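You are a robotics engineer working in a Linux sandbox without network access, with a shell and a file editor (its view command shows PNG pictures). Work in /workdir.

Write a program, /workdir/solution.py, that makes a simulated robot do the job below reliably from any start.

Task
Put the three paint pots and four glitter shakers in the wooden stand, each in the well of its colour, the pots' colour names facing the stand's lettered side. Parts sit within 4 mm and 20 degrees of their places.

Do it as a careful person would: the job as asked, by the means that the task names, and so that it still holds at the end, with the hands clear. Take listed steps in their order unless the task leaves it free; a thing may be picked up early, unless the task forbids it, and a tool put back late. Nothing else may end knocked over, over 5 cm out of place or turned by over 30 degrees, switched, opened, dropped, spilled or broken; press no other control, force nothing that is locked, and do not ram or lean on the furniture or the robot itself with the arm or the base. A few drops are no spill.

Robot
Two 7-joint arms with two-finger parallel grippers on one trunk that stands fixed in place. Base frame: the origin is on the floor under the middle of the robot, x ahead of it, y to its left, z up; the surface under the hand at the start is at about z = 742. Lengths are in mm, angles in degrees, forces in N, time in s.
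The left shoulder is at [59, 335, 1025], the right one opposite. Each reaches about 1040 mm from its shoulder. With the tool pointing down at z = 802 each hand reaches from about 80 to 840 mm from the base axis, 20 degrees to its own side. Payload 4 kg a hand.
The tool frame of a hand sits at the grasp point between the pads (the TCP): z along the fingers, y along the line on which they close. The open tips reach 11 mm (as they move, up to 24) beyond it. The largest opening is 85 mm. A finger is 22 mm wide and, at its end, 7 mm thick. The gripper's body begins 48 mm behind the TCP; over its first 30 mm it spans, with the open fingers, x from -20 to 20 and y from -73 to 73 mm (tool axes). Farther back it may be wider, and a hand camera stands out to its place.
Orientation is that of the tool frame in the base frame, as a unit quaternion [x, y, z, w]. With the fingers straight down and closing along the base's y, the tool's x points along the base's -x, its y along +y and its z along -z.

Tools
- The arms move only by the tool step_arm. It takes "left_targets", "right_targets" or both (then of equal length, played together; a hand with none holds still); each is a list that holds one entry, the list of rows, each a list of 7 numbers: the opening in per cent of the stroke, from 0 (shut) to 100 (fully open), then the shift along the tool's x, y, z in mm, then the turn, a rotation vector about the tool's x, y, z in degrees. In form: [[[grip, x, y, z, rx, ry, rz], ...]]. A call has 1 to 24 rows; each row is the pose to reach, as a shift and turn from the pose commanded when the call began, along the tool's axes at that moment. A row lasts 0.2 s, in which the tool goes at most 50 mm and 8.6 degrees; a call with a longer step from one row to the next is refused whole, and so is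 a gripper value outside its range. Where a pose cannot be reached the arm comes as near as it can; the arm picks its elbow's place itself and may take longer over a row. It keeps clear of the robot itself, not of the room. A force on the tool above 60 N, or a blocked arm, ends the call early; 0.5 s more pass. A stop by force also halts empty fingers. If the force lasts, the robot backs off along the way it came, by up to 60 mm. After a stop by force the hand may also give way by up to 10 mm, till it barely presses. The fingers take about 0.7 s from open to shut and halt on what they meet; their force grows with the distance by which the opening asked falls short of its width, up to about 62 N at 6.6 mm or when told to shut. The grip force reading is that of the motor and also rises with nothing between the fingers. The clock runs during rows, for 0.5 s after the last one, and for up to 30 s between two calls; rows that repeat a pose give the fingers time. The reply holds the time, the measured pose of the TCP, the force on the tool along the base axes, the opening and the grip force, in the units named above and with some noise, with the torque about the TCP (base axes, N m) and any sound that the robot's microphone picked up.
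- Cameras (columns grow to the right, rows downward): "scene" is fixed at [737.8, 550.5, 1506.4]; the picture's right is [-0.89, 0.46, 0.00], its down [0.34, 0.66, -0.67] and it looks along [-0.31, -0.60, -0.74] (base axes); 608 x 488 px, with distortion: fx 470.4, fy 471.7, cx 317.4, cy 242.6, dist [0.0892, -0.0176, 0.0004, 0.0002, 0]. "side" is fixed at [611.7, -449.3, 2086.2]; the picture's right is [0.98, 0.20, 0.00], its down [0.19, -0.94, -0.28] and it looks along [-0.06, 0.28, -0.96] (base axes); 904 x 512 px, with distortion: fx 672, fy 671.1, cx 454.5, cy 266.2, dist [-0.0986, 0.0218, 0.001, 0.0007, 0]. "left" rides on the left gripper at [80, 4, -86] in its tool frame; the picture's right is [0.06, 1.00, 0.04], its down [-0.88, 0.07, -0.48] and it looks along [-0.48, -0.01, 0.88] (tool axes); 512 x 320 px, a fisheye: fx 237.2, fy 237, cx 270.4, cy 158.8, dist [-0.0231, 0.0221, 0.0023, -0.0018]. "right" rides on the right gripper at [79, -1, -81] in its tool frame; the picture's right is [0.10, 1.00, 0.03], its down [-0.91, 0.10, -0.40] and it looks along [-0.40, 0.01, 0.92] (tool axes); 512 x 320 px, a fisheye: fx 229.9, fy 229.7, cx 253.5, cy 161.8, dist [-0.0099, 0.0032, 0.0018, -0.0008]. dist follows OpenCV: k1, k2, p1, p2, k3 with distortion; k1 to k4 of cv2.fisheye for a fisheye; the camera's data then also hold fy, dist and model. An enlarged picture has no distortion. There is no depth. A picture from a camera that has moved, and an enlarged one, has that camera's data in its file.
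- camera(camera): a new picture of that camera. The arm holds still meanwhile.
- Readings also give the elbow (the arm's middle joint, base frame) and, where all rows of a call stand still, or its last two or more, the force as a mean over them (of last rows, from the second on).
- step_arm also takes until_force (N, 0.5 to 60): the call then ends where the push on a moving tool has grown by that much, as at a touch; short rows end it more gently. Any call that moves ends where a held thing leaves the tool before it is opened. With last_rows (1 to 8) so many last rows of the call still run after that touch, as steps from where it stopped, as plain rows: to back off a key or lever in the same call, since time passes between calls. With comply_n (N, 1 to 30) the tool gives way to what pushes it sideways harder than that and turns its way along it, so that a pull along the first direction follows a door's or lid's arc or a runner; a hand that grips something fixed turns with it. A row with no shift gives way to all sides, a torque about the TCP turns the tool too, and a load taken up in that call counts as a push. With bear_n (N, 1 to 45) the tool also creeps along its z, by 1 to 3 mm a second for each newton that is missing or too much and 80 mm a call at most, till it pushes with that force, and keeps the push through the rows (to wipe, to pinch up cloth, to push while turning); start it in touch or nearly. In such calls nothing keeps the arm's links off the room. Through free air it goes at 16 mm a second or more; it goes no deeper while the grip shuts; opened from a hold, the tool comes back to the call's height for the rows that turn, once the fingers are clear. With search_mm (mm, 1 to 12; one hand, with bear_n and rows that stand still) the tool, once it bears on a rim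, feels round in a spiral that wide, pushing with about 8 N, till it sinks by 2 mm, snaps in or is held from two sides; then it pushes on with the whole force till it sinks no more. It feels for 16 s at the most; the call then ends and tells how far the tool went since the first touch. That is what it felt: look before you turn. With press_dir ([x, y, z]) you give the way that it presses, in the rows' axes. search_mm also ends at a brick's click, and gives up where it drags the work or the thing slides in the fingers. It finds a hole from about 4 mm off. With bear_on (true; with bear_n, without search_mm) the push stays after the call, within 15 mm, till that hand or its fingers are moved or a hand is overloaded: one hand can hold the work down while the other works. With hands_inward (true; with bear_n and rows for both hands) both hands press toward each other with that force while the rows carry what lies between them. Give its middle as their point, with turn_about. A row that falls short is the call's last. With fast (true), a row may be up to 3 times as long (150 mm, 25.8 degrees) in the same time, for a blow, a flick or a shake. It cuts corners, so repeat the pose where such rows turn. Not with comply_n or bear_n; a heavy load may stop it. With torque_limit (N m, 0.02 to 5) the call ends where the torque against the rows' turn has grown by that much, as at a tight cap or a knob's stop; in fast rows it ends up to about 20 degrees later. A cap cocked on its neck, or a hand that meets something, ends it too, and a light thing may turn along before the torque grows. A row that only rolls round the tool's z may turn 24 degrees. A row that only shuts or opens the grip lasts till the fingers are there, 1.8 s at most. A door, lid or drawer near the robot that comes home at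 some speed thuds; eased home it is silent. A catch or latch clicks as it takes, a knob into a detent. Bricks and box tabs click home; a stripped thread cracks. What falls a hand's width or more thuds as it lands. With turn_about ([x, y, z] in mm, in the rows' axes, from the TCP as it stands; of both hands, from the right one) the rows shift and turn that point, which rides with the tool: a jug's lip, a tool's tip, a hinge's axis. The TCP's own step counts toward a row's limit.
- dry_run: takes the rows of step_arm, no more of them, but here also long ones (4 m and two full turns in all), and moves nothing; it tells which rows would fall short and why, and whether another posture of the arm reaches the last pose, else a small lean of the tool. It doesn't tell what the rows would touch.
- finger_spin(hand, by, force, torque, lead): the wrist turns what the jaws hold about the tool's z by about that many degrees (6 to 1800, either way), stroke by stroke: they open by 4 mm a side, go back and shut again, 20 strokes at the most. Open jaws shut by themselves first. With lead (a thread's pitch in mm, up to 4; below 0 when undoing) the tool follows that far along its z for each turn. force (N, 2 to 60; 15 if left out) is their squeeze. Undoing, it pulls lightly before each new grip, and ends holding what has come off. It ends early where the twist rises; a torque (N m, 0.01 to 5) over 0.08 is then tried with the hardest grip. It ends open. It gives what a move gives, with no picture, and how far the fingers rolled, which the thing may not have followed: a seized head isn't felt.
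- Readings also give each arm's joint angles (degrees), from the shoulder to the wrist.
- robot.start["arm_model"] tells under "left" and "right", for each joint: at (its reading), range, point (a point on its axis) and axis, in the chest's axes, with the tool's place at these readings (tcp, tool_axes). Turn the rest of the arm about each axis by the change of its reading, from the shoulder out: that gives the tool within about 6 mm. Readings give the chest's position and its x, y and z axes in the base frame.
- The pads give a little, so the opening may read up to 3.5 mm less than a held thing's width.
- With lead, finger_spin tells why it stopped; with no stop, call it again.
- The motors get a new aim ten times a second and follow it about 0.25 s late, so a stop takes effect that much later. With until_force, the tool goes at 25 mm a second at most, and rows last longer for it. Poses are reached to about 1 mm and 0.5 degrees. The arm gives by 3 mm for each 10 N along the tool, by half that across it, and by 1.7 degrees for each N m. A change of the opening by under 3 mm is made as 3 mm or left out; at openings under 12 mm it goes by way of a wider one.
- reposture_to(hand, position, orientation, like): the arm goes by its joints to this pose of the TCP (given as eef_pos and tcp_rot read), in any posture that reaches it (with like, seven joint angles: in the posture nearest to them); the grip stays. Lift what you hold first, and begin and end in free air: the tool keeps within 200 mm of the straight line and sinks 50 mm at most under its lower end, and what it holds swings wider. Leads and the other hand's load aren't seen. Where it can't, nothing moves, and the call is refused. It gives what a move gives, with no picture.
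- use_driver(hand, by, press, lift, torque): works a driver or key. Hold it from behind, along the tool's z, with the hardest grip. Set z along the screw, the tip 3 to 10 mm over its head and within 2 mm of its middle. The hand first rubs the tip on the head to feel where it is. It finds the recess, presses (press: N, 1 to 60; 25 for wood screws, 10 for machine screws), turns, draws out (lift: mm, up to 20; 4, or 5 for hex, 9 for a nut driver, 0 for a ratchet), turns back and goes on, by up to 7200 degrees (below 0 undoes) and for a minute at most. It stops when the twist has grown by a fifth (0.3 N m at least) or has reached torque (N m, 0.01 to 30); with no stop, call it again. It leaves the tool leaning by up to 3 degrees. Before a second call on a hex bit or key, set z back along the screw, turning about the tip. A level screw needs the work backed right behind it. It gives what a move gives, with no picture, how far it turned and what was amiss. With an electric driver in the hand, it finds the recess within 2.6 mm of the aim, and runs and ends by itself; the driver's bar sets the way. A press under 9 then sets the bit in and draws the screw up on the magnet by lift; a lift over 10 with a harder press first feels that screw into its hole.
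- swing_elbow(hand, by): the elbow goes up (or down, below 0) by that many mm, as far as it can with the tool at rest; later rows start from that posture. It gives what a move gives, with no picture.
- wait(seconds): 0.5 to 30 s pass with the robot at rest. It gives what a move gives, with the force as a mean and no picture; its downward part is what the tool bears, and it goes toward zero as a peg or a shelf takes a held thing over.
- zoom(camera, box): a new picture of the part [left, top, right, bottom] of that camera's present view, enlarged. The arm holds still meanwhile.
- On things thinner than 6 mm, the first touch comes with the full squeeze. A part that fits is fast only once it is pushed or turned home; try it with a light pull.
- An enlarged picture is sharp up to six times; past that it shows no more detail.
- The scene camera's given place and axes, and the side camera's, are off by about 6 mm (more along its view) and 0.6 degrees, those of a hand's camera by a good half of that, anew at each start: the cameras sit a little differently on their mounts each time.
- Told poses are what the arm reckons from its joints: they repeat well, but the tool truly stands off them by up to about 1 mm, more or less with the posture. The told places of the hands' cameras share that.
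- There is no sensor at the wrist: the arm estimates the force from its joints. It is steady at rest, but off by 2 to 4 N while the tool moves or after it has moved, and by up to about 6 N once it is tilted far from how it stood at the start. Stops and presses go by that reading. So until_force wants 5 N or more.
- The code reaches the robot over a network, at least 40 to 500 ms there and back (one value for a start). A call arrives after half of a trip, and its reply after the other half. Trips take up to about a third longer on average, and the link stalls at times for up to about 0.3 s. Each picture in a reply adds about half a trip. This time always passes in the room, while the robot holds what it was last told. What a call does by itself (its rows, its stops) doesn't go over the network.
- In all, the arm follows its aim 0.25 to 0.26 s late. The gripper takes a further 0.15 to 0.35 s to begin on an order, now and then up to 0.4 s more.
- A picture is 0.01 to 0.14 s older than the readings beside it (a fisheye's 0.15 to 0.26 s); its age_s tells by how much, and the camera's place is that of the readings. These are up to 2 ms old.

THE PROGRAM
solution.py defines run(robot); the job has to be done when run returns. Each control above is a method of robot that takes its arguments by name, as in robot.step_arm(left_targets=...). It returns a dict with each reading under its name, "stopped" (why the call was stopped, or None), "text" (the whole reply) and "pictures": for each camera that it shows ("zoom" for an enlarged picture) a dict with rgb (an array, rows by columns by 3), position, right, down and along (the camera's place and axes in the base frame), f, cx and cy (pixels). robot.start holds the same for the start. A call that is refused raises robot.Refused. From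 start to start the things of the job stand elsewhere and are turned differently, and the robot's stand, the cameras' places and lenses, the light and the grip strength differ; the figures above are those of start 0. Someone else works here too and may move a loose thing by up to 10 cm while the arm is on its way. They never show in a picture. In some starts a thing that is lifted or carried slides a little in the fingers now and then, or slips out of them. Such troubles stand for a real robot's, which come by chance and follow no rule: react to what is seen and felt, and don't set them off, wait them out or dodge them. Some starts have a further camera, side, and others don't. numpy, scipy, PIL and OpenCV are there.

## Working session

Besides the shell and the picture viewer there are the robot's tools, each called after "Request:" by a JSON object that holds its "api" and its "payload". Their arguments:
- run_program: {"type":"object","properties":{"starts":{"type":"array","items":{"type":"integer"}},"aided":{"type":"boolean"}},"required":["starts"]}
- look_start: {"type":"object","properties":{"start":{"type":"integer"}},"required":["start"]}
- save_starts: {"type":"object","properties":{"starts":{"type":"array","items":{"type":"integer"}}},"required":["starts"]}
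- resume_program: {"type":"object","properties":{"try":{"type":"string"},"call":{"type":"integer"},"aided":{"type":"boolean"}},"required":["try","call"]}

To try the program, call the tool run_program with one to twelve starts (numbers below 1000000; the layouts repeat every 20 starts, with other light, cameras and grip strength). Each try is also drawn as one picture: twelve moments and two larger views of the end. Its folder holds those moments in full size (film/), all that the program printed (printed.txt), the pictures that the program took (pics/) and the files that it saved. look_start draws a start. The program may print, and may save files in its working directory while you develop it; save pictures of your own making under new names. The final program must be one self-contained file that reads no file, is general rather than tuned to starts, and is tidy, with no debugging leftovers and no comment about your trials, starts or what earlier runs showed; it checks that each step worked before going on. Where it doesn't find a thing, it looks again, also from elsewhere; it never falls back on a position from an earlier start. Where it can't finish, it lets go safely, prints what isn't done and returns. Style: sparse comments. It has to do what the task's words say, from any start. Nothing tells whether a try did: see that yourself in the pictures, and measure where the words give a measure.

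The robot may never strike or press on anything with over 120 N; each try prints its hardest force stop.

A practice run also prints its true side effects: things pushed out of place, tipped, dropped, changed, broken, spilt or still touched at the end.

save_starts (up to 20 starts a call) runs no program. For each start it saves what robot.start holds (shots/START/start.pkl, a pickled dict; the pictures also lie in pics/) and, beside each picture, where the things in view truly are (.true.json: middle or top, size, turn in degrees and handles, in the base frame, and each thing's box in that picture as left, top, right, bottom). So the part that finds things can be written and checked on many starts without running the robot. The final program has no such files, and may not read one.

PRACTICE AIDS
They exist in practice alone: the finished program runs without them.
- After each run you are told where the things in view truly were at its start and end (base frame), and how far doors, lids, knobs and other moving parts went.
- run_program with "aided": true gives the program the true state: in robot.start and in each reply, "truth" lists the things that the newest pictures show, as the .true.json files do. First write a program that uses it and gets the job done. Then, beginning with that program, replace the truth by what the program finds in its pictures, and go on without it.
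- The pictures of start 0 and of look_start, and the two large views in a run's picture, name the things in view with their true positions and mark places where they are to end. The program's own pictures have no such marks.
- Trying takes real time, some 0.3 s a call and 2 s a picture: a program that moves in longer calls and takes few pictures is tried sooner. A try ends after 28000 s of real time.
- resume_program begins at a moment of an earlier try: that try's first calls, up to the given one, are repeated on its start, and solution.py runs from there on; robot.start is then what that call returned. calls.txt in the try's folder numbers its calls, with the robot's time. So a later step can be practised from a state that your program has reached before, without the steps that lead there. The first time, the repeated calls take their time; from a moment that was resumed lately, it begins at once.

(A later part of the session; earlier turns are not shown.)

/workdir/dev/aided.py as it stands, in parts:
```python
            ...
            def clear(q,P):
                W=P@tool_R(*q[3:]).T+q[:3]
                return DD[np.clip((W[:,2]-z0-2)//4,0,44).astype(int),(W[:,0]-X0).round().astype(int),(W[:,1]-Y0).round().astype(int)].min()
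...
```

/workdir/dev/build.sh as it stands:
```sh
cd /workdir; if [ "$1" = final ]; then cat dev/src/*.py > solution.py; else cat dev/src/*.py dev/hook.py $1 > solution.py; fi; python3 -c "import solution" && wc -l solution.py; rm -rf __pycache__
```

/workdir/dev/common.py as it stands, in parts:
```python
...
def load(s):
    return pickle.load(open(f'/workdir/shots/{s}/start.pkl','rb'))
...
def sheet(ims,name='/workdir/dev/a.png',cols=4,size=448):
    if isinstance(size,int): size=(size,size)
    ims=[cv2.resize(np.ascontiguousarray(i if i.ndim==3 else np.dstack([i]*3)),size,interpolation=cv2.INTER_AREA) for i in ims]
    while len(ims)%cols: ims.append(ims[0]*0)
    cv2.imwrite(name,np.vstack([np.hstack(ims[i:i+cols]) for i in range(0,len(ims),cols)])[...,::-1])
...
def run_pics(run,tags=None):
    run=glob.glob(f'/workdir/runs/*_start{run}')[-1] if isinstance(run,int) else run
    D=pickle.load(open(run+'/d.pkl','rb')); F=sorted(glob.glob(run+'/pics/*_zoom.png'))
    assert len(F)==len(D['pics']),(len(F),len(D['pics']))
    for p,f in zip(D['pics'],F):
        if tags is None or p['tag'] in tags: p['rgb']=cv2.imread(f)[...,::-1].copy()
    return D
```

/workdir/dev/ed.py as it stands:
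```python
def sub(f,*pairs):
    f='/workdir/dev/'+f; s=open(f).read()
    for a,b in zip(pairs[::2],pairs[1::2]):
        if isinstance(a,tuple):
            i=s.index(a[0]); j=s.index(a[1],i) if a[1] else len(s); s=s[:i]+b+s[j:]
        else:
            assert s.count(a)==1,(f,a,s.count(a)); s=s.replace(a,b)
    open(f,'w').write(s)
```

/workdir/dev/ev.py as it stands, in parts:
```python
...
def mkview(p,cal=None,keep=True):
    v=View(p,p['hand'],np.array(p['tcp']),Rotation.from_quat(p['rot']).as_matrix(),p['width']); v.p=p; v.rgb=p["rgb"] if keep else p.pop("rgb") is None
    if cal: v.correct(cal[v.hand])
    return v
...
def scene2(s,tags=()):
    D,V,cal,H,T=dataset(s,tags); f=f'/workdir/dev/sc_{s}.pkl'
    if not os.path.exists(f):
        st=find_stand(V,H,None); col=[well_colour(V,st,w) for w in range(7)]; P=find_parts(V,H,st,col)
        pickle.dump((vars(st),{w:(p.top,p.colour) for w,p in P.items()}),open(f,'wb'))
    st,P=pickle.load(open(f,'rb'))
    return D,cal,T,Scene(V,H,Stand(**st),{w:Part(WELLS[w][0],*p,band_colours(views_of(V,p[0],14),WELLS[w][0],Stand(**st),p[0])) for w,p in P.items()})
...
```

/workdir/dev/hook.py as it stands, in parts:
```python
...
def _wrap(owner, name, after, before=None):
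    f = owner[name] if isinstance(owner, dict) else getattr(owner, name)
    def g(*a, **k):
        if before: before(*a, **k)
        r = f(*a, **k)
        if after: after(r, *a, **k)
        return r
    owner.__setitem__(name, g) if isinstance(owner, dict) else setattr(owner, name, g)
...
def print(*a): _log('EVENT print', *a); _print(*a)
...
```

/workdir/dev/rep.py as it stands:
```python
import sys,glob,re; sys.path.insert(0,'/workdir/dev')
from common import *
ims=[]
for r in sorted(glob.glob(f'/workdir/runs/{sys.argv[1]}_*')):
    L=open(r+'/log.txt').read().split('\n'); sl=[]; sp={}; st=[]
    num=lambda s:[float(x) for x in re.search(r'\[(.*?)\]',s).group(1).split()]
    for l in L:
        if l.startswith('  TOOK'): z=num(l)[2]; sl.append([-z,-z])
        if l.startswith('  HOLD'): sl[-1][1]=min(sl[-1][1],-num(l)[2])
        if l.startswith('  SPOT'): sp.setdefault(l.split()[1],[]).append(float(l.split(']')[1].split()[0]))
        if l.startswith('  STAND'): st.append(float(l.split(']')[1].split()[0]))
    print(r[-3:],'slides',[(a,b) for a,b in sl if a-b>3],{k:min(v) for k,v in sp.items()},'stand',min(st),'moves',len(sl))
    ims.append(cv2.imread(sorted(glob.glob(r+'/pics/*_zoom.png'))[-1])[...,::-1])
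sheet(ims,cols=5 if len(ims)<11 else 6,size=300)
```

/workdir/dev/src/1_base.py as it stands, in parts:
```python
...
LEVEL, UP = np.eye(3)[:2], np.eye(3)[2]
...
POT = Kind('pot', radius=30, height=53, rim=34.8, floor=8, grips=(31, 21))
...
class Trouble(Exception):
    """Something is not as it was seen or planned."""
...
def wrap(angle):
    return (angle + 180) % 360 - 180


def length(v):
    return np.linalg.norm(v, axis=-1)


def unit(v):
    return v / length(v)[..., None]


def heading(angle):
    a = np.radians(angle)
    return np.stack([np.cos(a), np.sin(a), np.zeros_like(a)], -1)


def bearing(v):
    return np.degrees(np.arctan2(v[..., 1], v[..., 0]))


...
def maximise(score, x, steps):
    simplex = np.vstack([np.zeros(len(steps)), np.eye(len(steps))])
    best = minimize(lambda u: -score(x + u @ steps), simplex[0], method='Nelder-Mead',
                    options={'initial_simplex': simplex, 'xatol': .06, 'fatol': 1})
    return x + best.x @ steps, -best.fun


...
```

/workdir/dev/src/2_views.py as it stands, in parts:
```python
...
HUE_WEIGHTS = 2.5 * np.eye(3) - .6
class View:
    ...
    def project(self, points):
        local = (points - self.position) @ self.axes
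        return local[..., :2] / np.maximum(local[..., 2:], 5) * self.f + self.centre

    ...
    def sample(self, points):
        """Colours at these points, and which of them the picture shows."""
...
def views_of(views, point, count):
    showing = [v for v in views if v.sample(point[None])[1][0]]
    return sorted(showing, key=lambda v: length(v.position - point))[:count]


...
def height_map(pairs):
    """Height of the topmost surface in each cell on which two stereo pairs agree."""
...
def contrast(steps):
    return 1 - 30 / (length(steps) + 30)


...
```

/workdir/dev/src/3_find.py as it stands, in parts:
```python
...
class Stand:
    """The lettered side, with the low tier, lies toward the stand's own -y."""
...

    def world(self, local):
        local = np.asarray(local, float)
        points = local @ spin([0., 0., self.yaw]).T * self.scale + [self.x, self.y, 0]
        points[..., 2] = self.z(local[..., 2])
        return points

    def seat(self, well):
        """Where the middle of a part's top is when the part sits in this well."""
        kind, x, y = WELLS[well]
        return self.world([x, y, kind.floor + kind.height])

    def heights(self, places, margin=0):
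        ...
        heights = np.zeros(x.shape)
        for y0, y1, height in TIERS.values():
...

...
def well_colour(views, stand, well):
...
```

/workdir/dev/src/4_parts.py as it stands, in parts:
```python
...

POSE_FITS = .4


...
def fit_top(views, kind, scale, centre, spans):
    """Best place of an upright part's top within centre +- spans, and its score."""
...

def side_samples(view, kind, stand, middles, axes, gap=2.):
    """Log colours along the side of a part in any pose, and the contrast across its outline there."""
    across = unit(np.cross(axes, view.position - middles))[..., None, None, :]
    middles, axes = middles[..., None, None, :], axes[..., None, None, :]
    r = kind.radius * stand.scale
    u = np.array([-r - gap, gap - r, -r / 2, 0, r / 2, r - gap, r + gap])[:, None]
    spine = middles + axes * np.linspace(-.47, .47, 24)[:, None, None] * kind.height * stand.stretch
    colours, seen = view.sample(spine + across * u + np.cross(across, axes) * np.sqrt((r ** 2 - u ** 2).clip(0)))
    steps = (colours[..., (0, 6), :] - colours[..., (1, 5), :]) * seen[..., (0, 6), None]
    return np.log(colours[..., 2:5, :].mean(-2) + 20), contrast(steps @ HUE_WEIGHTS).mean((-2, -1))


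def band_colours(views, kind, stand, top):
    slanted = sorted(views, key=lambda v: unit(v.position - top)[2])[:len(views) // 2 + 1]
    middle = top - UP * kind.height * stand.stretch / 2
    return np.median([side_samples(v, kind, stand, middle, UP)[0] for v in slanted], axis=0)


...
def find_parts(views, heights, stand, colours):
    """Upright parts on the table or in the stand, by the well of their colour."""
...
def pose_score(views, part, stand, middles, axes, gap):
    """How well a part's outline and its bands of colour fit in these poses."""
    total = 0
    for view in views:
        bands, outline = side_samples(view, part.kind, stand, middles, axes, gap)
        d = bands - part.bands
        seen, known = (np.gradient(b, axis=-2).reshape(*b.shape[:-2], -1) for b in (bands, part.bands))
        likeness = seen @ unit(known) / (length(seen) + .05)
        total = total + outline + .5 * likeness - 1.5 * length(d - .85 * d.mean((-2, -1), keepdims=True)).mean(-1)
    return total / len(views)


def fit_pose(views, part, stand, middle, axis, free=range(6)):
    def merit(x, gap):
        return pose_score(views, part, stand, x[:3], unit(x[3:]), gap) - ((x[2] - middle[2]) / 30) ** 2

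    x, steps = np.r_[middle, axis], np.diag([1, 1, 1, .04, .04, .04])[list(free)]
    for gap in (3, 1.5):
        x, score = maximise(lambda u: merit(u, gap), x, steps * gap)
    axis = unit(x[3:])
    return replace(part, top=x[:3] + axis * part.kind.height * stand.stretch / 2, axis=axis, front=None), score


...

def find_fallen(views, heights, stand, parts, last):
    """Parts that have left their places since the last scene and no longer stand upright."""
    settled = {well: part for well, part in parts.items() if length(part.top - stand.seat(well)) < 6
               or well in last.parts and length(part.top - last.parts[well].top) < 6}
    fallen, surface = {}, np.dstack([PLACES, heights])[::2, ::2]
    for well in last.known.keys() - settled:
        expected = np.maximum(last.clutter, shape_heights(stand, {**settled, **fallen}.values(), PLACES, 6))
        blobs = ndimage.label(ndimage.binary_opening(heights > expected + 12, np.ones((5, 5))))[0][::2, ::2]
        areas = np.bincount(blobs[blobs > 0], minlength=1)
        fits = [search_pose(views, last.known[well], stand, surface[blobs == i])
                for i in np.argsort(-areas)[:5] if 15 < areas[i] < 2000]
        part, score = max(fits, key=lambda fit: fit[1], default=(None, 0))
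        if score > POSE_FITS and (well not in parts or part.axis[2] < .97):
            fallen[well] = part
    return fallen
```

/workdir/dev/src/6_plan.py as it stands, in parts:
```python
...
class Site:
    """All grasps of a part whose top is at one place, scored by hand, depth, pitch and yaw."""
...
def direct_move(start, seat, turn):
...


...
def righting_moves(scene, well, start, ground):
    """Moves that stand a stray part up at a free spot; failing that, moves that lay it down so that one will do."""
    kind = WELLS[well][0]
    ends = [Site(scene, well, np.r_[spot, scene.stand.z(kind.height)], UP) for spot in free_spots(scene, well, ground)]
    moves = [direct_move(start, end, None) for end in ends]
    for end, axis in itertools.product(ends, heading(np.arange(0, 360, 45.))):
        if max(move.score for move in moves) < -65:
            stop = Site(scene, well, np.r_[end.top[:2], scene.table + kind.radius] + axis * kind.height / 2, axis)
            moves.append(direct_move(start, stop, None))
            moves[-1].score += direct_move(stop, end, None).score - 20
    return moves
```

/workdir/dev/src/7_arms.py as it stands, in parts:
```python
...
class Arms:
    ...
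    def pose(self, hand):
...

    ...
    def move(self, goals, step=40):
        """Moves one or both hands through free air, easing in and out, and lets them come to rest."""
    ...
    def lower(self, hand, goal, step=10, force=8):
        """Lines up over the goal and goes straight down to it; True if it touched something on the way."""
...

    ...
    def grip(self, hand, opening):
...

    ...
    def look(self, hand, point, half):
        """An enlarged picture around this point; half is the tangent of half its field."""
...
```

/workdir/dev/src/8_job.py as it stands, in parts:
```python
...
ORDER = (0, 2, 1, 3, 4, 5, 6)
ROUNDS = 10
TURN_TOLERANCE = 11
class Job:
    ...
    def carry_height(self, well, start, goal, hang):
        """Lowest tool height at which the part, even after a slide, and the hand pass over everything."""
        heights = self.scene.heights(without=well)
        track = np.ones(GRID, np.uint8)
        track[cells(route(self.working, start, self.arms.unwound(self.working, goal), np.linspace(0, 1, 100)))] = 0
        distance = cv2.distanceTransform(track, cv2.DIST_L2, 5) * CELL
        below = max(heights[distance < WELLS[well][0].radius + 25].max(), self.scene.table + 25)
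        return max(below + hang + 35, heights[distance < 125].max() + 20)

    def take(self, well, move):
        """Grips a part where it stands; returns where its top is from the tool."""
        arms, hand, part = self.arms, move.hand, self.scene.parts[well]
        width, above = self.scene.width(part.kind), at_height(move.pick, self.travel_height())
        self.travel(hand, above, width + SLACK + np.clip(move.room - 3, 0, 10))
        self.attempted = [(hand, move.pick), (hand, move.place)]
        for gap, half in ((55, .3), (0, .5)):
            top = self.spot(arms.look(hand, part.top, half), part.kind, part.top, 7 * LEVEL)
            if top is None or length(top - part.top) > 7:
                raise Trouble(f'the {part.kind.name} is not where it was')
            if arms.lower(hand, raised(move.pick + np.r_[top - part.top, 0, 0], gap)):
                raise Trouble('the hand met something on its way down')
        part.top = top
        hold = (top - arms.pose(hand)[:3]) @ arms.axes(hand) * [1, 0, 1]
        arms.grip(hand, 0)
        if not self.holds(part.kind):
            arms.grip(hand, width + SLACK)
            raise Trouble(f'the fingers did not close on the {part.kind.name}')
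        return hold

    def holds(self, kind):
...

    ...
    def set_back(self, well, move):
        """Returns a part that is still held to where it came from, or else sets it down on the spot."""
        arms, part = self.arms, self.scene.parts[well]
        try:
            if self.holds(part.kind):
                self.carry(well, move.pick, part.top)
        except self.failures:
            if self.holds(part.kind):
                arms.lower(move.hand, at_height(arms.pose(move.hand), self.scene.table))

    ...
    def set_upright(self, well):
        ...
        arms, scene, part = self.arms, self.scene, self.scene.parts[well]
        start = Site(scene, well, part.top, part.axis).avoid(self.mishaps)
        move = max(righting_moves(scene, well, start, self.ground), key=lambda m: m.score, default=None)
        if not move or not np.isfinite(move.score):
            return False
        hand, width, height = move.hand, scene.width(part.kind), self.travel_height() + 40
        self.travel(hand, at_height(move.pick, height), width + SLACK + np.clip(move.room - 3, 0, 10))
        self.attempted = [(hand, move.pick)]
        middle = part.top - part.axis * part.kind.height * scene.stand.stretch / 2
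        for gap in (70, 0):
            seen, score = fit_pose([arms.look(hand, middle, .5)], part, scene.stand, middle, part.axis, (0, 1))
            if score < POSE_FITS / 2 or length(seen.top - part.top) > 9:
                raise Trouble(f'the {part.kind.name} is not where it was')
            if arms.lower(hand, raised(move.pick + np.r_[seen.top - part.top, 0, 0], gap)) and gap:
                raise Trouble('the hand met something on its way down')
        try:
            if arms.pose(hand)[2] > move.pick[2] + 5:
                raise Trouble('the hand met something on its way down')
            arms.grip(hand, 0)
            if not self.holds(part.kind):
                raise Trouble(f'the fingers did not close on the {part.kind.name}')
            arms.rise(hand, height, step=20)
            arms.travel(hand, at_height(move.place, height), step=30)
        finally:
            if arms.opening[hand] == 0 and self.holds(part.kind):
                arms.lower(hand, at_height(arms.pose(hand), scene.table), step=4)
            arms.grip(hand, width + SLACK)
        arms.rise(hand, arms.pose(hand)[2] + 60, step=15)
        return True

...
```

```bash
cd /workdir/dev; python3 - <<'E'
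from ed import sub
sub('src/4_parts.py',
('def side_samples','def band_colours'),'''def side_colours(view, kind, stand, middles, axes):
    """Log colours along the side of a part in any pose, from its foot to its top."""
    across = unit(np.cross(axes, view.position - middles))
    frame = np.stack(np.broadcast_arrays(np.cross(across, axes), across, axes), -2)[..., None, :, :]
    side = heading(np.array([-30., 0, 30])) + np.linspace(-.47, .47, 24)[:, None, None] * UP
    return np.log(view.sample(middles[..., None, None, :] + side * stand.size(kind) @ frame)[0].mean(-2) + 20)


def outline_contrast(view, kind, stand, middles, axes, gap):
    sight = unit(view.position - middles)
    across = unit(np.cross(axes, sight))
    away = np.cross(axes, across) * np.sign((sight * axes).sum(-1, keepdims=True))
    half = np.r_[heading(np.linspace(-80, 80, 11)) + UP / 2, np.linspace([0, 1, -.45], [0, 1, .45], 14)]
    outline = np.r_[half, -half] * stand.size(kind) @ np.stack(np.broadcast_arrays(away, across, axes), -2)
    outward = unit(np.cross(np.cross(sight[..., None, :], outline), sight[..., None, :]))
    (inside, _), (outside, seen) = (view.sample(middles[..., None, :] + outline + outward * d) for d in (-gap, gap))
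    return (contrast((inside - outside) @ HUE_WEIGHTS) * seen).mean(-1)


''',
"side_samples(v, kind, stand, middle, UP)[0] for","side_colours(v, kind, stand, middle, UP) for",
'''        bands, outline = side_samples(view, part.kind, stand, middles, axes, gap)
''','''        bands = side_colours(view, part.kind, stand, middles, axes)
        outline = outline_contrast(view, part.kind, stand, middles, axes, gap)
''',
('def fit_pose','def find_fallen'),'''def fit_pose(views, part, stand, middle, axis, may_tilt=False):
    def merit(x, gap):
        return pose_score(views, part, stand, x[:3], unit(x[3:]), gap) - ((x[2] - middle[2]) / 30) ** 2

    x, steps = np.r_[middle, axis], np.diag([1, 1, 1, .04, .04, .04])
    free = [0, 1, 2, 3, 4, 5] if may_tilt else [0, 1, 3, 4] if abs(axis[2]) < .01 else [0, 1]
    for gap in (3.5, 2):
        x, score = maximise(lambda u: merit(u, gap), x, steps[free] * gap)
    axis = unit(x[3:])
    return replace(part, top=x[:3] + axis * stand.size(part.kind)[2] / 2, axis=axis, front=None), score


def search_pose(views, part, stand, surface):
    """The pose in which a known part fits best under one of these surface points, and its score."""
    near, (radius, _, height) = views_of(views, surface.mean(0), 8), stand.size(part.kind)
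    on_stand = (stand.heights(surface[:, :2]) > 0).mean() > .2
    guesses = []
    for tilt in np.radians(np.arange(0, 181, 22.5 if on_stand else 90)):
        sin, cos = np.sin(tilt) + 1e-6, abs(np.cos(tilt)) + 1e-6
        z = (surface[:, 2] - min(radius / sin, height / 2 / cos)) * on_stand
        middles = np.c_[surface[:, :2], np.maximum(z, stand.z(0) + radius * sin + height / 2 * cos)]
        for axis in heading(np.linspace(0, 360, int(24 * sin) or 1, endpoint=False)) * sin + UP * np.cos(tilt):
            scores = pose_score(near[::2], part, stand, middles, axis, 4)
            guesses.append((scores.max(), middles[scores.argmax()], axis))
    guesses.sort(key=lambda guess: -guess[0])
    return max((fit_pose(near, part, stand, *guess[1:], on_stand) for guess in guesses[:6]), key=lambda fit: fit[1])


''')
sub('src/3_find.py','''    def world(self''','''    def size(self, kind):
        return np.array([kind.radius * self.scale, kind.radius * self.scale, kind.height * self.stretch])

    def world(self''')
sub('src/6_plan.py',
('''    for end, axis in itertools.product(ends''','''    return moves'''),'''    while ends and max(move.score for move in moves) < -55:
        end = ends.pop(0)
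        for axis in heading(np.arange(0, 360, 45.)):
            stop = Site(scene, well, np.r_[end.top[:2], scene.table + kind.radius] + axis * kind.height / 2, axis)
            moves.append(direct_move(start, stop, None))
            moves[-1].score += direct_move(stop, end, None).score - 20
''')
sub('src/8_job.py','ROUNDS = 10','ROUNDS = 12',
('''        middle = part.top - part.axis''','''            if not self.holds(part.kind):
                raise Trouble(f'the fingers did not close on the {part.kind.name}')
            arms.rise'''),'''        middle = part.top - part.axis * scene.stand.size(part.kind)[2] / 2
        seen, score = fit_pose([arms.look(hand, middle, .4)], part, scene.stand, middle, part.axis)
        if score < POSE_FITS or length(seen.top - part.top) > 9:
            raise Trouble(f'the {part.kind.name} is not where it was')
        arms.lower(hand, move.pick + np.r_[(seen.top - part.top)[:2], 0, 0, 0])
        if arms.pose(hand)[2] > move.pick[2] + 5:
            raise Trouble('the hand met something on its way down')
        arms.grip(hand, 0)
        try:
''',
"if arms.opening[hand] == 0 and self.holds","if self.holds")
E
cat > t26.py <<'E'
from ev import *
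import re
# chain through all surveys of a drop run, checking find_fallen against the truth
_sp=search_pose; LOG=[]
def search_pose(*a):
    r=_sp(*a); LOG.append((a[1],r)); return r
for s in map(int,sys.argv[1:]):
    D,cal,T0,sc0=scene2(s); S=[p for p in D['pics'] if p['tag']=='survey']; col=[well_colour(sc0.views,sc0.stand,w) for w in range(7)]
    names={w:min([n for n in T0 if n.startswith('pot of') or n.endswith('shaker')],key=lambda n:length(p.top[:2]-T0[n]['centre'][:2])) for w,p in sc0.parts.items()}
    seen=set()
    for k in range(1,len(S)//36):
        T={t['name']:t for p in S[36*k:36*k+36] for t in p['truth'] or []}
        todo=[w for w,n in names.items() if n in T and length(np.array(T[n]['centre'])-T0[n]['centre'])>6 and length(sc0.stand.seat(w)[:2]-T[n]['centre'][:2])>5 and (w,*np.round(np.array(T[n]['centre'])/8)) not in seen]
        seen|={(w,*np.round(np.array(T[names[w]]['centre'])/8)) for w in todo}
        if not todo: continue
        V=[mkview(p,cal) for p in S[36*k:36*k+36]]; f=f'sc3_{s}_{k}.pkl'
        if not os.path.exists(f):
            H=height_map([(V[i],V[i+2]) for i in range(36) if i%4<2]); pickle.dump((H,vars(sc0.stand)),open(f,'wb'))
        H,st=pickle.load(open(f,'rb')); st=Stand(**st); P=find_parts(V,H,st,col)
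        last=copy(sc0); last.known={w:sc0.known[w] for w in todo}; last.parts={w:p for w,p in P.items() if w not in todo}; LOG.clear(); F=find_fallen(V,H,st,P,last)
        for w in todo:
            t=T[names[w]]; q=F.get(w,P.get(w)); sco=sorted([round(float(r[1]),2) for p,r in LOG if p is sc0.known[w]])[::-1][:2]
            if q is None: print(s,k,names[w][:12],'MISSING',t['centre'],t['tilt'],sco); continue
            e=q.top-q.axis*st.size(q.kind)[2]/2-t['centre']; tilt=np.degrees(np.arccos(q.axis[2])); ey=wrap(bearing(q.axis)-t['yaw'])
            print(s,k,names[w][:12],e.round().astype(int),round(tilt),t['tilt'],round(ey) if tilt>5 else '',sco,flush=True)
E
(python3 t26.py 322 300 301 320 325 > o1.txt 2>&1 & python3 t26.py 323 306 311 329 332 > o2.txt 2>&1; wait); cat o1.txt o2.txt
```

```text
Still running in the background as job /tmp/bash_jobs.1000/7ab40960b880 (pid 8100).
```

```bash
cd /workdir/dev; cat o1.txt o2.txt | sed 's/  */ /g' | paste - - 
```

```text
322 1 pot of white [-4 1 7] 90 0 173 []	322 2 pink glitter [-1 0 2] 90 90 90 []
322 3 black glitte [0 0 1] 90 90 90 []	322 5 pot of white [-3 -2 7] 90 0 -136 []
322 5 pink glitter [0 0 1] 90 90 90 []	322 6 pot of white [-3 -3 7] 90 0 131 []
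322 7 pot of white [-1 -4 7] 90 0 143 []	322 8 pot of white [-1 -2 2] 90 90 -86 []
300 1 pot of red p [-3 2 -1] 17 16 136 []	300 1 pot of white [0 0 1] 0 0 []
300 1 pot of purpl [0 1 1] 0 0 []	300 1 gold glitter [-1 1 0] 90 90 -89 []
300 1 black glitte [-1 0 0] 90 90 -90 []	301 1 pot of red p [-1 -2 1] 90 90 -85 []
301 1 pot of white [-1 3 1] 90 90 90 []	301 1 pot of purpl [ 0 -2 1] 90 90 93 []
301 1 teal glitter [1 0 2] 90 90 89 []	301 1 pink glitter [ 0 -1 2] 90 90 90 []
301 1 gold glitter [0 0 2] 90 90 92 []	301 1 black glitte [1 0 1] 0 0 []
320 1 pot of purpl [ 0 -1 0] 90 90 -84 []	320 2 teal glitter [-1 -1 0] 90 90 -90 []
320 3 teal glitter [-1 -1 0] 90 90 -90 []	320 3 black glitte [-1 0 0] 90 90 -92 []
320 4 pot of purpl [-1 -3 0] 90 90 -86 []	320 5 pot of purpl [-1 -1 1] 0 0 []
320 6 teal glitter [-1 -1 0] 0 0 []	320 7 black glitte [-1 -1 0] 0 0 []
325 1 pot of purpl [ 1 -2 1] 90 90 -89 []	325 2 teal glitter [ 0 -1 1] 90 90 90 []
325 3 pink glitter [-1 -3 0] 90 90 -90 []	325 4 pot of purpl [ 0 -1 2] 0 0 []
325 5 teal glitter [-1 -1 0] 0 0 []	325 6 pink glitter [-1 -1 0] 0 0 []
323 1 pot of white [ 1 -1 0] 90 90 91 []	323 3 pink glitter [-1 -1 0] 90 90 -91 []
323 4 pot of white [ 1 -1 0] 90 89 93 []	323 5 pot of white [ 1 -1 2] 0 0 []
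323 6 pot of white [ 1 -2 0] 90 90 -87 []	323 7 pot of white [4 1 5] 90 0 158 []
323 8 pot of white [0 3 0] 90 90 -89 []	306 1 pot of white [-3 -1 0] 90 90 90 []
306 1 pot of purpl [ 1 -1 0] 39 38 -39 []	306 1 teal glitter [-1 1 0] 90 90 -91 []
306 1 gold glitter [0 1 0] 90 90 -89 []	306 1 pink glitter [1 1 0] 90 90 -89 []
306 1 black glitte [1 0 0] 90 90 -90 []	311 1 pink glitter [ 0 -2 0] 90 90 -89 []
311 1 black glitte [-1 -1 0] 96 90 -89 []	329 1 pot of red p [-1 0 2] 0 0 []
329 2 teal glitter [0 0 1] 90 90 91 []	329 3 pink glitter [-1 1 1] 90 90 -91 []
329 4 teal glitter [0 0 1] 0 0 []	329 5 pink glitter [0 0 1] 0 0 []
332 1 pot of red p MISSING [517.0, -282.0, 724.0] 90 []	332 2 pink glitter MISSING [661.0, 273.0, 711.0] 90 []
332 3 teal glitter MISSING [410.0, -200.0, 711.0] 90 []	332 4 pot of red p MISSING [440.0, -94.0, 724.0] 90 []
332 6 pink glitter MISSING [443.0, -97.0, 711.0] 90 []	332 7 pink glitter MISSING [590.0, 215.0, 732.0] 0 []
332 8 teal glitter MISSING [445.0, -159.0, 711.0] 90 []	332 9 teal glitter MISSING [442.0, -131.0, 711.0] 90 []
```

```bash
cd /workdir/dev; cat > t27.py <<'E'
from ev import *
D,cal,T0,sc=scene2(332); print(sc.stand,{w:p.top.round() for w,p in sc.parts.items()})
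out=[]; ims=[]
for s,ks in ((322,(1,5,6,7,8)),(323,(1,4,5,6,7,8)),(300,(1,)),(301,(1,)),(306,(1,))):
    D,cal,T0,sc=scene2(s); S=[p for p in D['pics'] if p['tag']=='survey']; st=sc.stand; part=sc.parts[1]
    for k in ks:
        TT=[t for p in S[36*k:36*k+36] for t in p['truth'] or []]; t=[t for t in TT if t['name']=='pot of white paint'][-1]; c=np.array(t['centre'])
        lid=min([np.array(t['centre']) for t in TT if t['name']=='pot lid'],key=lambda l:length(l-c)); ax=unit(lid-c)
        V=views_of([mkview(p,cal) for p in S[36*k:36*k+36]],c,8)
        def comp(m,a):
            r=[]
            for v in V:
                b=side_colours(v,POT,st,m,a); d=b-part.bands; se,kn=(np.gradient(x,axis=-2).ravel() for x in (b,part.bands))
                r.append([outline_contrast(v,POT,st,m,a,2),.5*se@unit(kn)/(length(se)+.05),-1.5*length(d-.85*d.mean()).mean()])
            return np.mean(r,0)
        res=[]
        for axes,z in (([UP],26.5),([-UP],26.5),([unit(ax*[1,1,0]+1e-3)] if t['tilt']>45 else heading(np.arange(0,360,30.)),30),([-unit(ax*[1,1,0]+1e-3)],30)):
            q,sco=max((fit_pose(V,part,st,np.r_[c[:2],st.z(z)],a) for a in axes),key=lambda r:r[1]); res.append('%.2f %s'%(sco,comp(q.top-q.axis*26.5,q.axis)))
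        print(s,k,t['tilt'],round(length(lid-c)),*res,'lid %.2f'%fit_top(V,POT,st.scale,np.r_[c[:2],st.z(53)],np.diag([9,9,4]))[1])
        v=V[0]; o=v.project(c)-50; ims.append(cv2.warpAffine(v.rgb,np.float32([[2,0,-2*o[0]],[0,2,-2*o[1]]]),(200,200),flags=cv2.INTER_CUBIC))
sheet(ims,cols=7,size=200)
E
python3 t27.py
```

```text
Stand(x=np.float64(609.4807013360187), y=np.float64(-121.78976802673789), yaw=np.float64(273.5737286266157), scale=np.float64(0.9285084910422463), top=np.float64(741.2671516715918), stretch=np.float64(0.9237336263727717)) {0: array([ 436., -384.,  744.]), 1: array([ 468., -117.,  744.]), 2: array([691., 156., 744.]), 3: array([611., 251., 767.]), 4: array([439., -60., 767.]), 5: array([ 465., -203.,  767.]), 6: array([576., 152., 767.])}
322 1 0 23 0.79 [ 0.68  0.26 -0.13] 0.50 [ 0.69  0.01 -0.19] 0.69 [ 0.47  0.33 -0.11] 0.42 [ 0.3   0.23 -0.13] lid 0.67
322 5 0 23 0.75 [ 0.67  0.26 -0.16] 0.40 [ 0.59 -0.01 -0.19] 0.71 [ 0.48  0.32 -0.11] 0.37 [ 0.37  0.1  -0.13] lid 0.66
322 6 0 23 0.89 [ 0.72  0.29 -0.11] 0.49 [ 0.72 -0.08 -0.17] 0.69 [ 0.45  0.36 -0.13] 0.42 [ 0.33  0.21 -0.13] lid 0.65
322 7 0 23 0.83 [ 0.7   0.24 -0.12] 0.54 [ 0.71 -0.03 -0.17] 0.70 [ 0.45  0.38 -0.15] 0.20 [ 0.39  0.02 -0.21] lid 0.64
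322 8 90 23 0.50 [ 0.59  0.14 -0.24] 0.29 [ 0.55 -0.02 -0.25] 0.91 [ 0.64  0.36 -0.12] 0.86 [ 0.65  0.37 -0.18] lid 0.34
323 1 90 22 0.55 [ 0.46  0.22 -0.14] 0.29 [ 0.46  0.01 -0.19] 0.80 [ 0.59  0.35 -0.17] 0.43 [ 0.58  0.06 -0.21] lid 0.39
323 4 89 22 0.57 [ 0.46  0.23 -0.13] 0.34 [ 0.45  0.1  -0.21] 0.88 [ 0.66  0.35 -0.16] 0.63 [ 0.66  0.17 -0.22] lid 0.38
323 5 0 23 0.92 [ 0.72  0.33 -0.12] 0.48 [ 0.73 -0.05 -0.2 ] 0.66 [ 0.41  0.37 -0.14] 0.22 [ 0.36  0.06 -0.2 ] lid 0.71
323 6 90 23 0.42 [ 0.48  0.12 -0.19] 0.29 [ 0.49  0.   -0.22] 0.80 [ 0.65  0.3  -0.17] 0.58 [ 0.57  0.21 -0.21] lid 0.37
323 7 0 23 0.81 [ 0.67  0.29 -0.13] 0.42 [ 0.67 -0.06 -0.2 ] 0.65 [ 0.41  0.34 -0.11] 0.22 [ 0.37  0.05 -0.19] lid 0.68
323 8 90 22 0.39 [ 0.41  0.15 -0.19] 0.24 [ 0.49  0.03 -0.29] 0.77 [ 0.68  0.23 -0.18] 0.79 [ 0.64  0.31 -0.21] lid 0.34
300 1 0 22 0.96 [ 0.72  0.32 -0.08] 0.32 [ 0.69 -0.19 -0.17] 0.62 [ 0.44  0.32 -0.14] 0.12 [ 0.31 -0.02 -0.17] lid 0.58
301 1 90 22 0.49 [ 0.5   0.16 -0.18] 0.29 [ 0.52  0.01 -0.25] 0.76 [ 0.64  0.25 -0.14] 0.87 [ 0.67  0.35 -0.19] lid 0.37
306 1 90 22 0.52 [ 0.42  0.23 -0.13] 0.03 [ 0.43 -0.14 -0.27] 0.75 [ 0.64  0.27 -0.16] 0.77 [ 0.65  0.29 -0.17] lid 0.30
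```

View /workdir/dev/a.png

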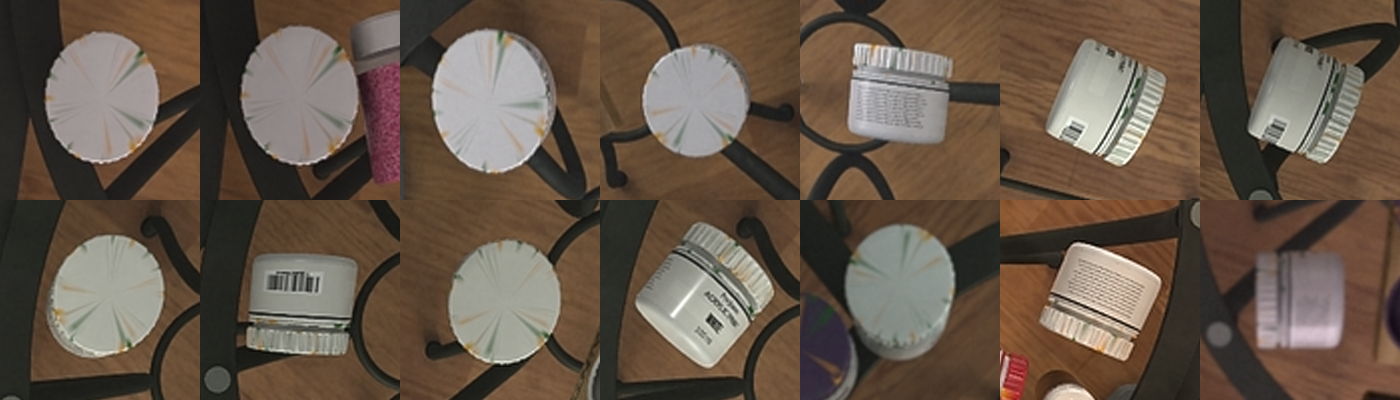

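```bash
cd /workdir/dev; cat > t28.py <<'E'
import ev
from ev import *
def crop(v,c):
    v=copy(v); o=np.maximum(v.project(c).astype(int)-90,0); v.image=v.image[o[1]:o[1]+180,o[0]:o[0]+180].copy(); v.free=v.free[o[1]:o[1]+180,o[0]:o[0]+180].copy(); v.centre=v.centre-o; v.rgb=v.p=None; return v
if not os.path.exists('lying.pkl'):
    C=[]
    for s,ks in ((322,((8,1),(3,6))),(323,((1,1),(4,1),(6,1),(8,1))),(301,((1,1),(1,0),(1,2),(1,4))),(306,((1,1),(1,2))),(320,((1,2),(4,2))),(332,((1,0),(4,0),(2,3)))):
        D,cal,T0,sc=scene2(s); S=[p for p in D['pics'] if p['tag']=='survey']; st=sc.stand
        for k,w in ks:
            part=sc.parts[w]; n=min([n for n in T0 if n.startswith('pot of') or n.endswith('shaker')],key=lambda n:length(part.top[:2]-T0[n]['centre'][:2]))
            TT=[t for p in S[36*k:36*k+36] for t in p['truth'] or []]; t=[t for t in TT if t['name']==n][-1]; c=np.array(t['centre'])
            V=views_of([mkview(p,cal) for p in S[36*k:36*k+36]],c,8)
            if w<3: ax=unit(min([np.array(t['centre']) for t in TT if t['name']=='pot lid'],key=lambda l:length(l-c))-c)
            else: ax=heading(t['yaw']+(90. if s!=332 else -90.))
            if t['tilt']>80: ax=unit(ax*[1,1,0])
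            C.append((s,k,n,st,part,[crop(v,part.top) for v in views_of(sc.views,part.top,14)],[crop(v,c) for v in V],c,ax))
    pickle.dump(C,open('lying.pkl','wb'))
C=pickle.load(open('lying.pkl','rb'))
def variant(n,red,na,rough,span=.47):
    def side_colours(view, kind, stand, middles, axes):
        across = unit(np.cross(axes, view.position - middles))
        frame = np.stack(np.broadcast_arrays(np.cross(across, axes), across, axes), -2)[..., None, :, :]
        side = heading(np.linspace(-45,45,na))*.96 + np.linspace(-span, span, n)[:, None, None] * UP
        x=np.log(view.sample(middles[..., None, None, :] + side * stand.size(kind) @ frame)[0]+20)
        return red(x)-rough*abs(np.diff(x,axis=-2)).mean(-2)
    return side_colours
print([c[2][-11:-6] for c in C])
for name,f in dict(old=side_colours,mx=variant(36,lambda x:x.max(-2),5,0),mx42=variant(36,lambda x:x.max(-2),5,0,.42),md42=variant(36,lambda x:np.median(x,-2),5,0,.42),mx36=variant(30,lambda x:x.max(-2),5,0,.36),mx24=variant(24,lambda x:x.max(-2),4,0,.42)).items():
    ev.side_colours=f; R=[]
    for s,k,n,st,part,V0,V,c,ax in C:
        part.bands=band_colours(V0,part.kind,st,part.top); (q,a),(_,b)=(fit_pose(V,part,st,c,x) for x in (ax,-ax)); R.append((a,a-b,length(q.top-q.axis*st.size(q.kind)[2]/2-c)))
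    print(name,*np.array(R).T,sep='\n')
E
python3 t28.py
```

```text
['white', 'tter ', 'white', 'white', 'white', 'white', 'white', 'f red', 'urple', 'tter ', 'white', 'urple', 'urple', 'urple', 'f red', 'f red', 'tter ']
old
[ 0.9   0.79  0.79  0.87  0.8   0.77  0.71  0.72  0.64  0.9   0.75  0.78  0.71  0.81 -0.18 -0.18 -0.12]
[ 0.05  1.02  0.29  0.24  0.21 -0.02 -0.15  0.64  0.43  0.62 -0.02  0.42  0.63  0.63  0.04  0.04 -0.02]
[ 2.13  0.08  1.55  1.32  1.9   0.76  0.99  1.48  3.18  0.96  0.6   1.05  1.33  2.9   4.43 10.45  2.8 ]
mx
[ 0.73  0.64  0.79  0.85  0.84  0.66  0.74  0.59  0.74  0.85  0.61  0.65  0.62  0.74 -0.11 -0.2  -0.21]
[-0.05  0.88  0.18  0.11  0.16 -0.18  0.1   0.51  0.64  0.54 -0.11  0.2   0.55  0.58  0.21  0.03 -0.05]
[ 0.69  1.58  2.97  2.87  3.8   1.36  3.05  1.79  2.78  1.95  1.02  0.87  4.47  3.69  7.43 10.14  1.39]
mx42
[ 0.57  0.68  0.78  0.87  0.85  0.83  0.78  0.6   0.74  0.85  0.51  0.66  0.58  0.7  -0.12 -0.2  -0.18]
[ 0.    0.8   0.22  0.21  0.21  0.1   0.17  0.45  0.61  0.5  -0.04  0.21  0.43  0.51  0.26  0.05 -0.03]
[ 1.95  1.61  3.82  3.02  3.57  2.47  3.5   1.4   3.09  1.91  2.07  0.85  5.33  6.03  7.12 10.8   2.01]
md42
[ 0.52  0.74  0.71  0.81  0.85  0.88  0.84  0.55  0.55  0.87  0.64  0.74  0.61  0.68 -0.17 -0.17 -0.15]
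[-0.02  0.92  0.3   0.23  0.34  0.33  0.26  0.52  0.33  0.52  0.09  0.45  0.53  0.54  0.11  0.11 -0.05]
[ 1.4   1.79  2.79  2.36  3.57  2.09  3.88  0.69  3.4   1.5   2.39  0.2   1.38  3.26  7.35 10.74  3.1 ]
mx36
[ 0.58  0.73  0.8   0.89  0.87  0.82  0.78  0.62  0.74  0.85  0.48  0.65  0.61  0.7  -0.1  -0.17 -0.17]
[ 0.02  0.7   0.28  0.29  0.22  0.1   0.15  0.38  0.53  0.44 -0.08  0.17  0.42  0.5   0.24  0.05 -0.11]
[ 2.37  2.07  3.92  3.35  3.66  2.71  3.26  1.62  2.74  2.01  5.23  0.79  6.36  5.77  7.11 10.8   1.76]
mx24
[ 0.79  0.71  0.79  0.91  0.84  0.84  0.85  0.63  0.74  0.88  0.61  0.73  0.7   0.74 -0.14 -0.15 -0.19]
[ 0.16  0.82  0.22  0.25  0.2   0.13  0.16  0.54  0.57  0.53  0.05  0.27  0.57  0.55  0.19  0.06 -0.04]
[4.65 1.09 3.63 3.54 3.82 2.48 3.23 1.11 2.71 1.32 0.89 0.64 4.87 6.41 6.94 9.94 2.08]
```

```bash
cd /workdir/dev; ls ../runs/014_start332/pics | sed -n '1p;$p'; ls ../runs/014_start332/pics | awk '{print length($0)}' | sort | uniq -c; cat > t29.py <<'E'
from ev import *
C=pickle.load(open('lying.pkl','rb')); ims=[]
for s,k,n,st,part,V0,V,c,ax in C:
    ims.append(np.uint8((V[0].image/4096)**2))
    if part.kind!=POT: continue
    part.bands=band_colours(V0,part.kind,st,part.top); R=[]
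    for x in (ax,-ax):
        q=fit_pose(V,part,st,c,x)[0]; m=q.top-q.axis*st.size(POT)[2]/2; r=[]
        for view in V:
            across = unit(np.cross(q.axis, view.position - m)); frame=np.array([np.cross(across,q.axis),across,q.axis])
            side = heading(np.linspace(-45,45,31)) + np.array([-.42,-.39,-.36,.36,.39,.42])[:, None, None] * UP
            g=np.log(view.sample(m+side*st.size(POT)@frame)[0].mean(-1)+20); e=np.median(abs(np.diff(g,2,axis=1)),1); r.append([e[:3].mean(),e[3:].mean()])
        R.append(np.mean(r,0)*100)
    print(s,k,n,*R)
sheet(ims,cols=9,size=150)
E
python3 t29.py
```

```text
000_left.json
998_zoom.png
    445 12
    462 13
     17 14
322 8 pot of white paint [0.39 9.  ] [8.42 1.24]
323 1 pot of white paint [ 0.85 13.57] [13.18  0.37]
323 4 pot of white paint [ 0.6  11.68] [12.68  0.78]
323 6 pot of white paint [0.56 5.43] [6.66 1.2 ]
323 8 pot of white paint [0.7  4.91] [6.34 0.91]
301 1 pot of white paint [0.56 5.52] [5.79 1.59]
301 1 pot of red paint [ 0.45 11.86] [12.07  0.7 ]
301 1 pot of purple paint [0.71 5.37] [5.56 1.64]
306 1 pot of white paint [0.38 2.67] [2.43 0.43]
306 1 pot of purple paint [1.2  3.63] [2.78 1.43]
320 1 pot of purple paint [0.79 8.18] [7.55 0.89]
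320 4 pot of purple paint [0.26 2.52] [2.49 0.41]
332 1 pot of red paint [2.06 1.77] [1.36 1.79]
332 4 pot of red paint [1.34 1.61] [1.77 1.72]
```

```bash
cd /workdir/dev; python3 - <<'E'
from ed import sub
sub('common.py',"sorted(glob.glob(run+'/pics/*_zoom.png'))","sorted(glob.glob(run+'/pics/*_zoom.png'),key=lambda f:(len(f),f))")
sub('rep.py',"sorted(glob.glob(r+'/pics/*_zoom.png'))","sorted(glob.glob(r+'/pics/*_zoom.png'),key=lambda f:(len(f),f))")
sub('src/4_parts.py',
('def side_colours','def outline_contrast'),'''def side_colours(view, kind, stand, middles, axes, columns=3):
    """Log colours on the side of a part in any pose, in rows from its foot to its top."""
    across = unit(np.cross(axes, view.position - middles))
    frame = np.stack(np.broadcast_arrays(np.cross(across, axes), across, axes), -2)[..., None, :, :]
    side = heading(np.linspace(-30, 30, columns)) + np.linspace(-.47, .47, 24)[:, None, None] * UP
    return np.log(view.sample(middles[..., None, None, :] + side * stand.size(kind) @ frame)[0] + 20)


''',
"side_colours(v, kind, stand, middle, UP) for","side_colours(v, kind, stand, middle, UP).mean(-2) for",
"bands = side_colours(view, part.kind, stand, middles, axes)","bands = side_colours(view, part.kind, stand, middles, axes).mean(-2)",
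('''    guesses.sort(key=lambda guess''','def find_fallen'),'''    guesses = guesses[:1] + sorted(guesses[1:], key=lambda guess: -guess[0])[:6]
    return max((fit_pose(near, part, stand, *guess[1:], on_stand) for guess in guesses), key=lambda fit: fit[1])


def with_ribs_on_top(views, pot, stand):
    """Only the lid's ribs tell the ends of a lying white pot apart."""
    foot = pot.top - pot.axis * stand.size(POT)[2]
    sides = [side_colours(v, POT, stand, (pot.top + foot) / 2, pot.axis, 21) for v in views_of(views, foot, 8)]
    ribs = np.median(abs(np.diff(sides, 2, axis=2)), axis=2).mean((0, 2))
    return pot if ribs[-3:-1].sum() > ribs[1:3].sum() else replace(pot, top=foot, axis=-pot.axis)


''',
"            fallen[well] = part\n","            lying_pot = part.kind is POT and abs(part.axis[2]) < .7\n            fallen[well] = with_ribs_on_top(views, part, stand) if lying_pot else part\n")
sub('t26.py',"_sp=search_pose; LOG=[]\ndef search_pose(*a):\n    r=_sp(*a); LOG.append((a[1],r)); return r","import ev; _sp=search_pose; LOG=[]\ndef search_pose(*a):\n    r=_sp(*a); LOG.append((a[1],r)); return r\nev.search_pose=search_pose")
E
rm -f *_332*.pkl lying.pkl; (python3 t26.py 322 332 > o1.txt 2>&1 & python3 t26.py 323 311 > o2.txt 2>&1; wait); cat o1.txt o2.txt| sed 's/  */ /g' | paste - -
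```

```text
322 1 pot of white [0 0 3] 0 0 [0.79]	322 2 pink glitter [-1 0 2] 90 90 90 [0.79]
322 3 black glitte [0 0 1] 90 90 90 [0.79, 0.2]	322 5 pot of white [ 0 -1 3] 0 0 [0.67]
322 5 pink glitter [0 0 1] 90 90 89 [0.82]	322 6 pot of white [ 0 -2 3] 0 0 [0.88, 0.57]
322 7 pot of white [-1 -1 3] 0 0 [0.83, 0.22]	322 8 pot of white [-1 -2 2] 90 90 -86 [0.91, 0.22]
332 1 pot of red p [ 3 1 -1] 90 90 91 [0.75, 0.25]	332 2 pink glitter [-1 1 -1] 90 90 -91 [0.9, 0.22]
332 3 teal glitter [ 0 0 -1] 90 90 -90 [0.92, 0.44]	332 4 pot of red p [ 3 0 -1] 90 90 90 [0.81, 0.47]
332 6 pink glitter [ 1 0 -1] 90 90 -89 [0.98, 0.39]	332 7 pink glitter [-1 0 -1] 0 0 [0.98, 0.37]
332 8 teal glitter [ 1 0 -1] 90 90 -90 [0.96, 0.4]	332 9 teal glitter [ 2 1 -1] 90 90 -91 [0.98, 0.35]
323 1 pot of white [ 1 -1 0] 90 90 91 [0.78, 0.31]	323 3 pink glitter [-1 -1 0] 90 90 -91 [0.98, 0.23]
323 4 pot of white [ 1 -1 0] 90 89 93 [0.85, 0.3]	323 5 pot of white [ 1 -1 2] 0 0 [0.92, 0.54]
323 6 pot of white [ 1 -2 0] 90 90 -87 [0.79, 0.28]	323 7 pot of white [ 0 -1 2] 0 0 [0.88, 0.41]
323 8 pot of white [0 3 0] 90 90 91 [0.78, 0.51]	311 1 pink glitter [ 0 -2 0] 90 90 -89 [0.87, 0.49]
311 1 black glitte [-1 -1 0] 96 90 -89 [0.79, 0.38]	
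```

```bash
cd /workdir/dev; grep -h "EVENT moved" ../runs/014*/log.txt | cut -c1-110 | head; python3 - <<'E'
from ed import sub
sub('src/4_parts.py',"POSE_FITS = .4\n","POSE_FITS = .45\n")
sub('src/8_job.py',"self.scene.table + 25)","self.scene.table + 60)")
E
cat > inject.py <<'E'


# ======== fault injection
_rng = np.random.default_rng(); _P, _S = map(int, _rng.choice(7, 2, replace=False)); _DONE = set()
def _inject(s, well):
    d = heading(_rng.uniform(0, 360)) * _rng.choice([6, 12, 20, 35, 56, 75])
    if well in _DONE: return
    _DONE.add(well)
    if well == _P: s.scene.parts[well].top += d; print('inject part', well, d)
    if well == _S:
        seated = s.scene.seated(); st = s.scene.stand; s.scene.stand = replace(st, x=st.x + d[0], y=st.y + d[1], yaw=st.yaw + _rng.uniform(-5, 5)); print('inject stand', well, d)
        for w in seated: s.scene.parts[w].top = s.scene.stand.seat(w)
_wrap(Job, 'put_away', None, _inject)
E
sh build.sh dev/inject.py
```

```text
EVENT moved teal glitter shaker [473.0, -230.0, 758.0] [485.0, -365.0, 758.0]
EVENT moved pink glitter shaker [456.0, -54.0, 758.0] [461.0, -52.0, 759.0]
EVENT moved round paintbrush [810.0, -141.0, 757.0] [816.0, -143.0, 754.0]
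EVENT moved round paintbrush [816.0, -143.0, 754.0] [810.0, -141.0, 757.0]
EVENT moved round paintbrush [810.0, -141.0, 757.0] [816.0, -143.0, 754.0]
EVENT moved round paintbrush [816.0, -143.0, 754.0] [810.0, -141.0, 757.0]
1440 solution.py
```

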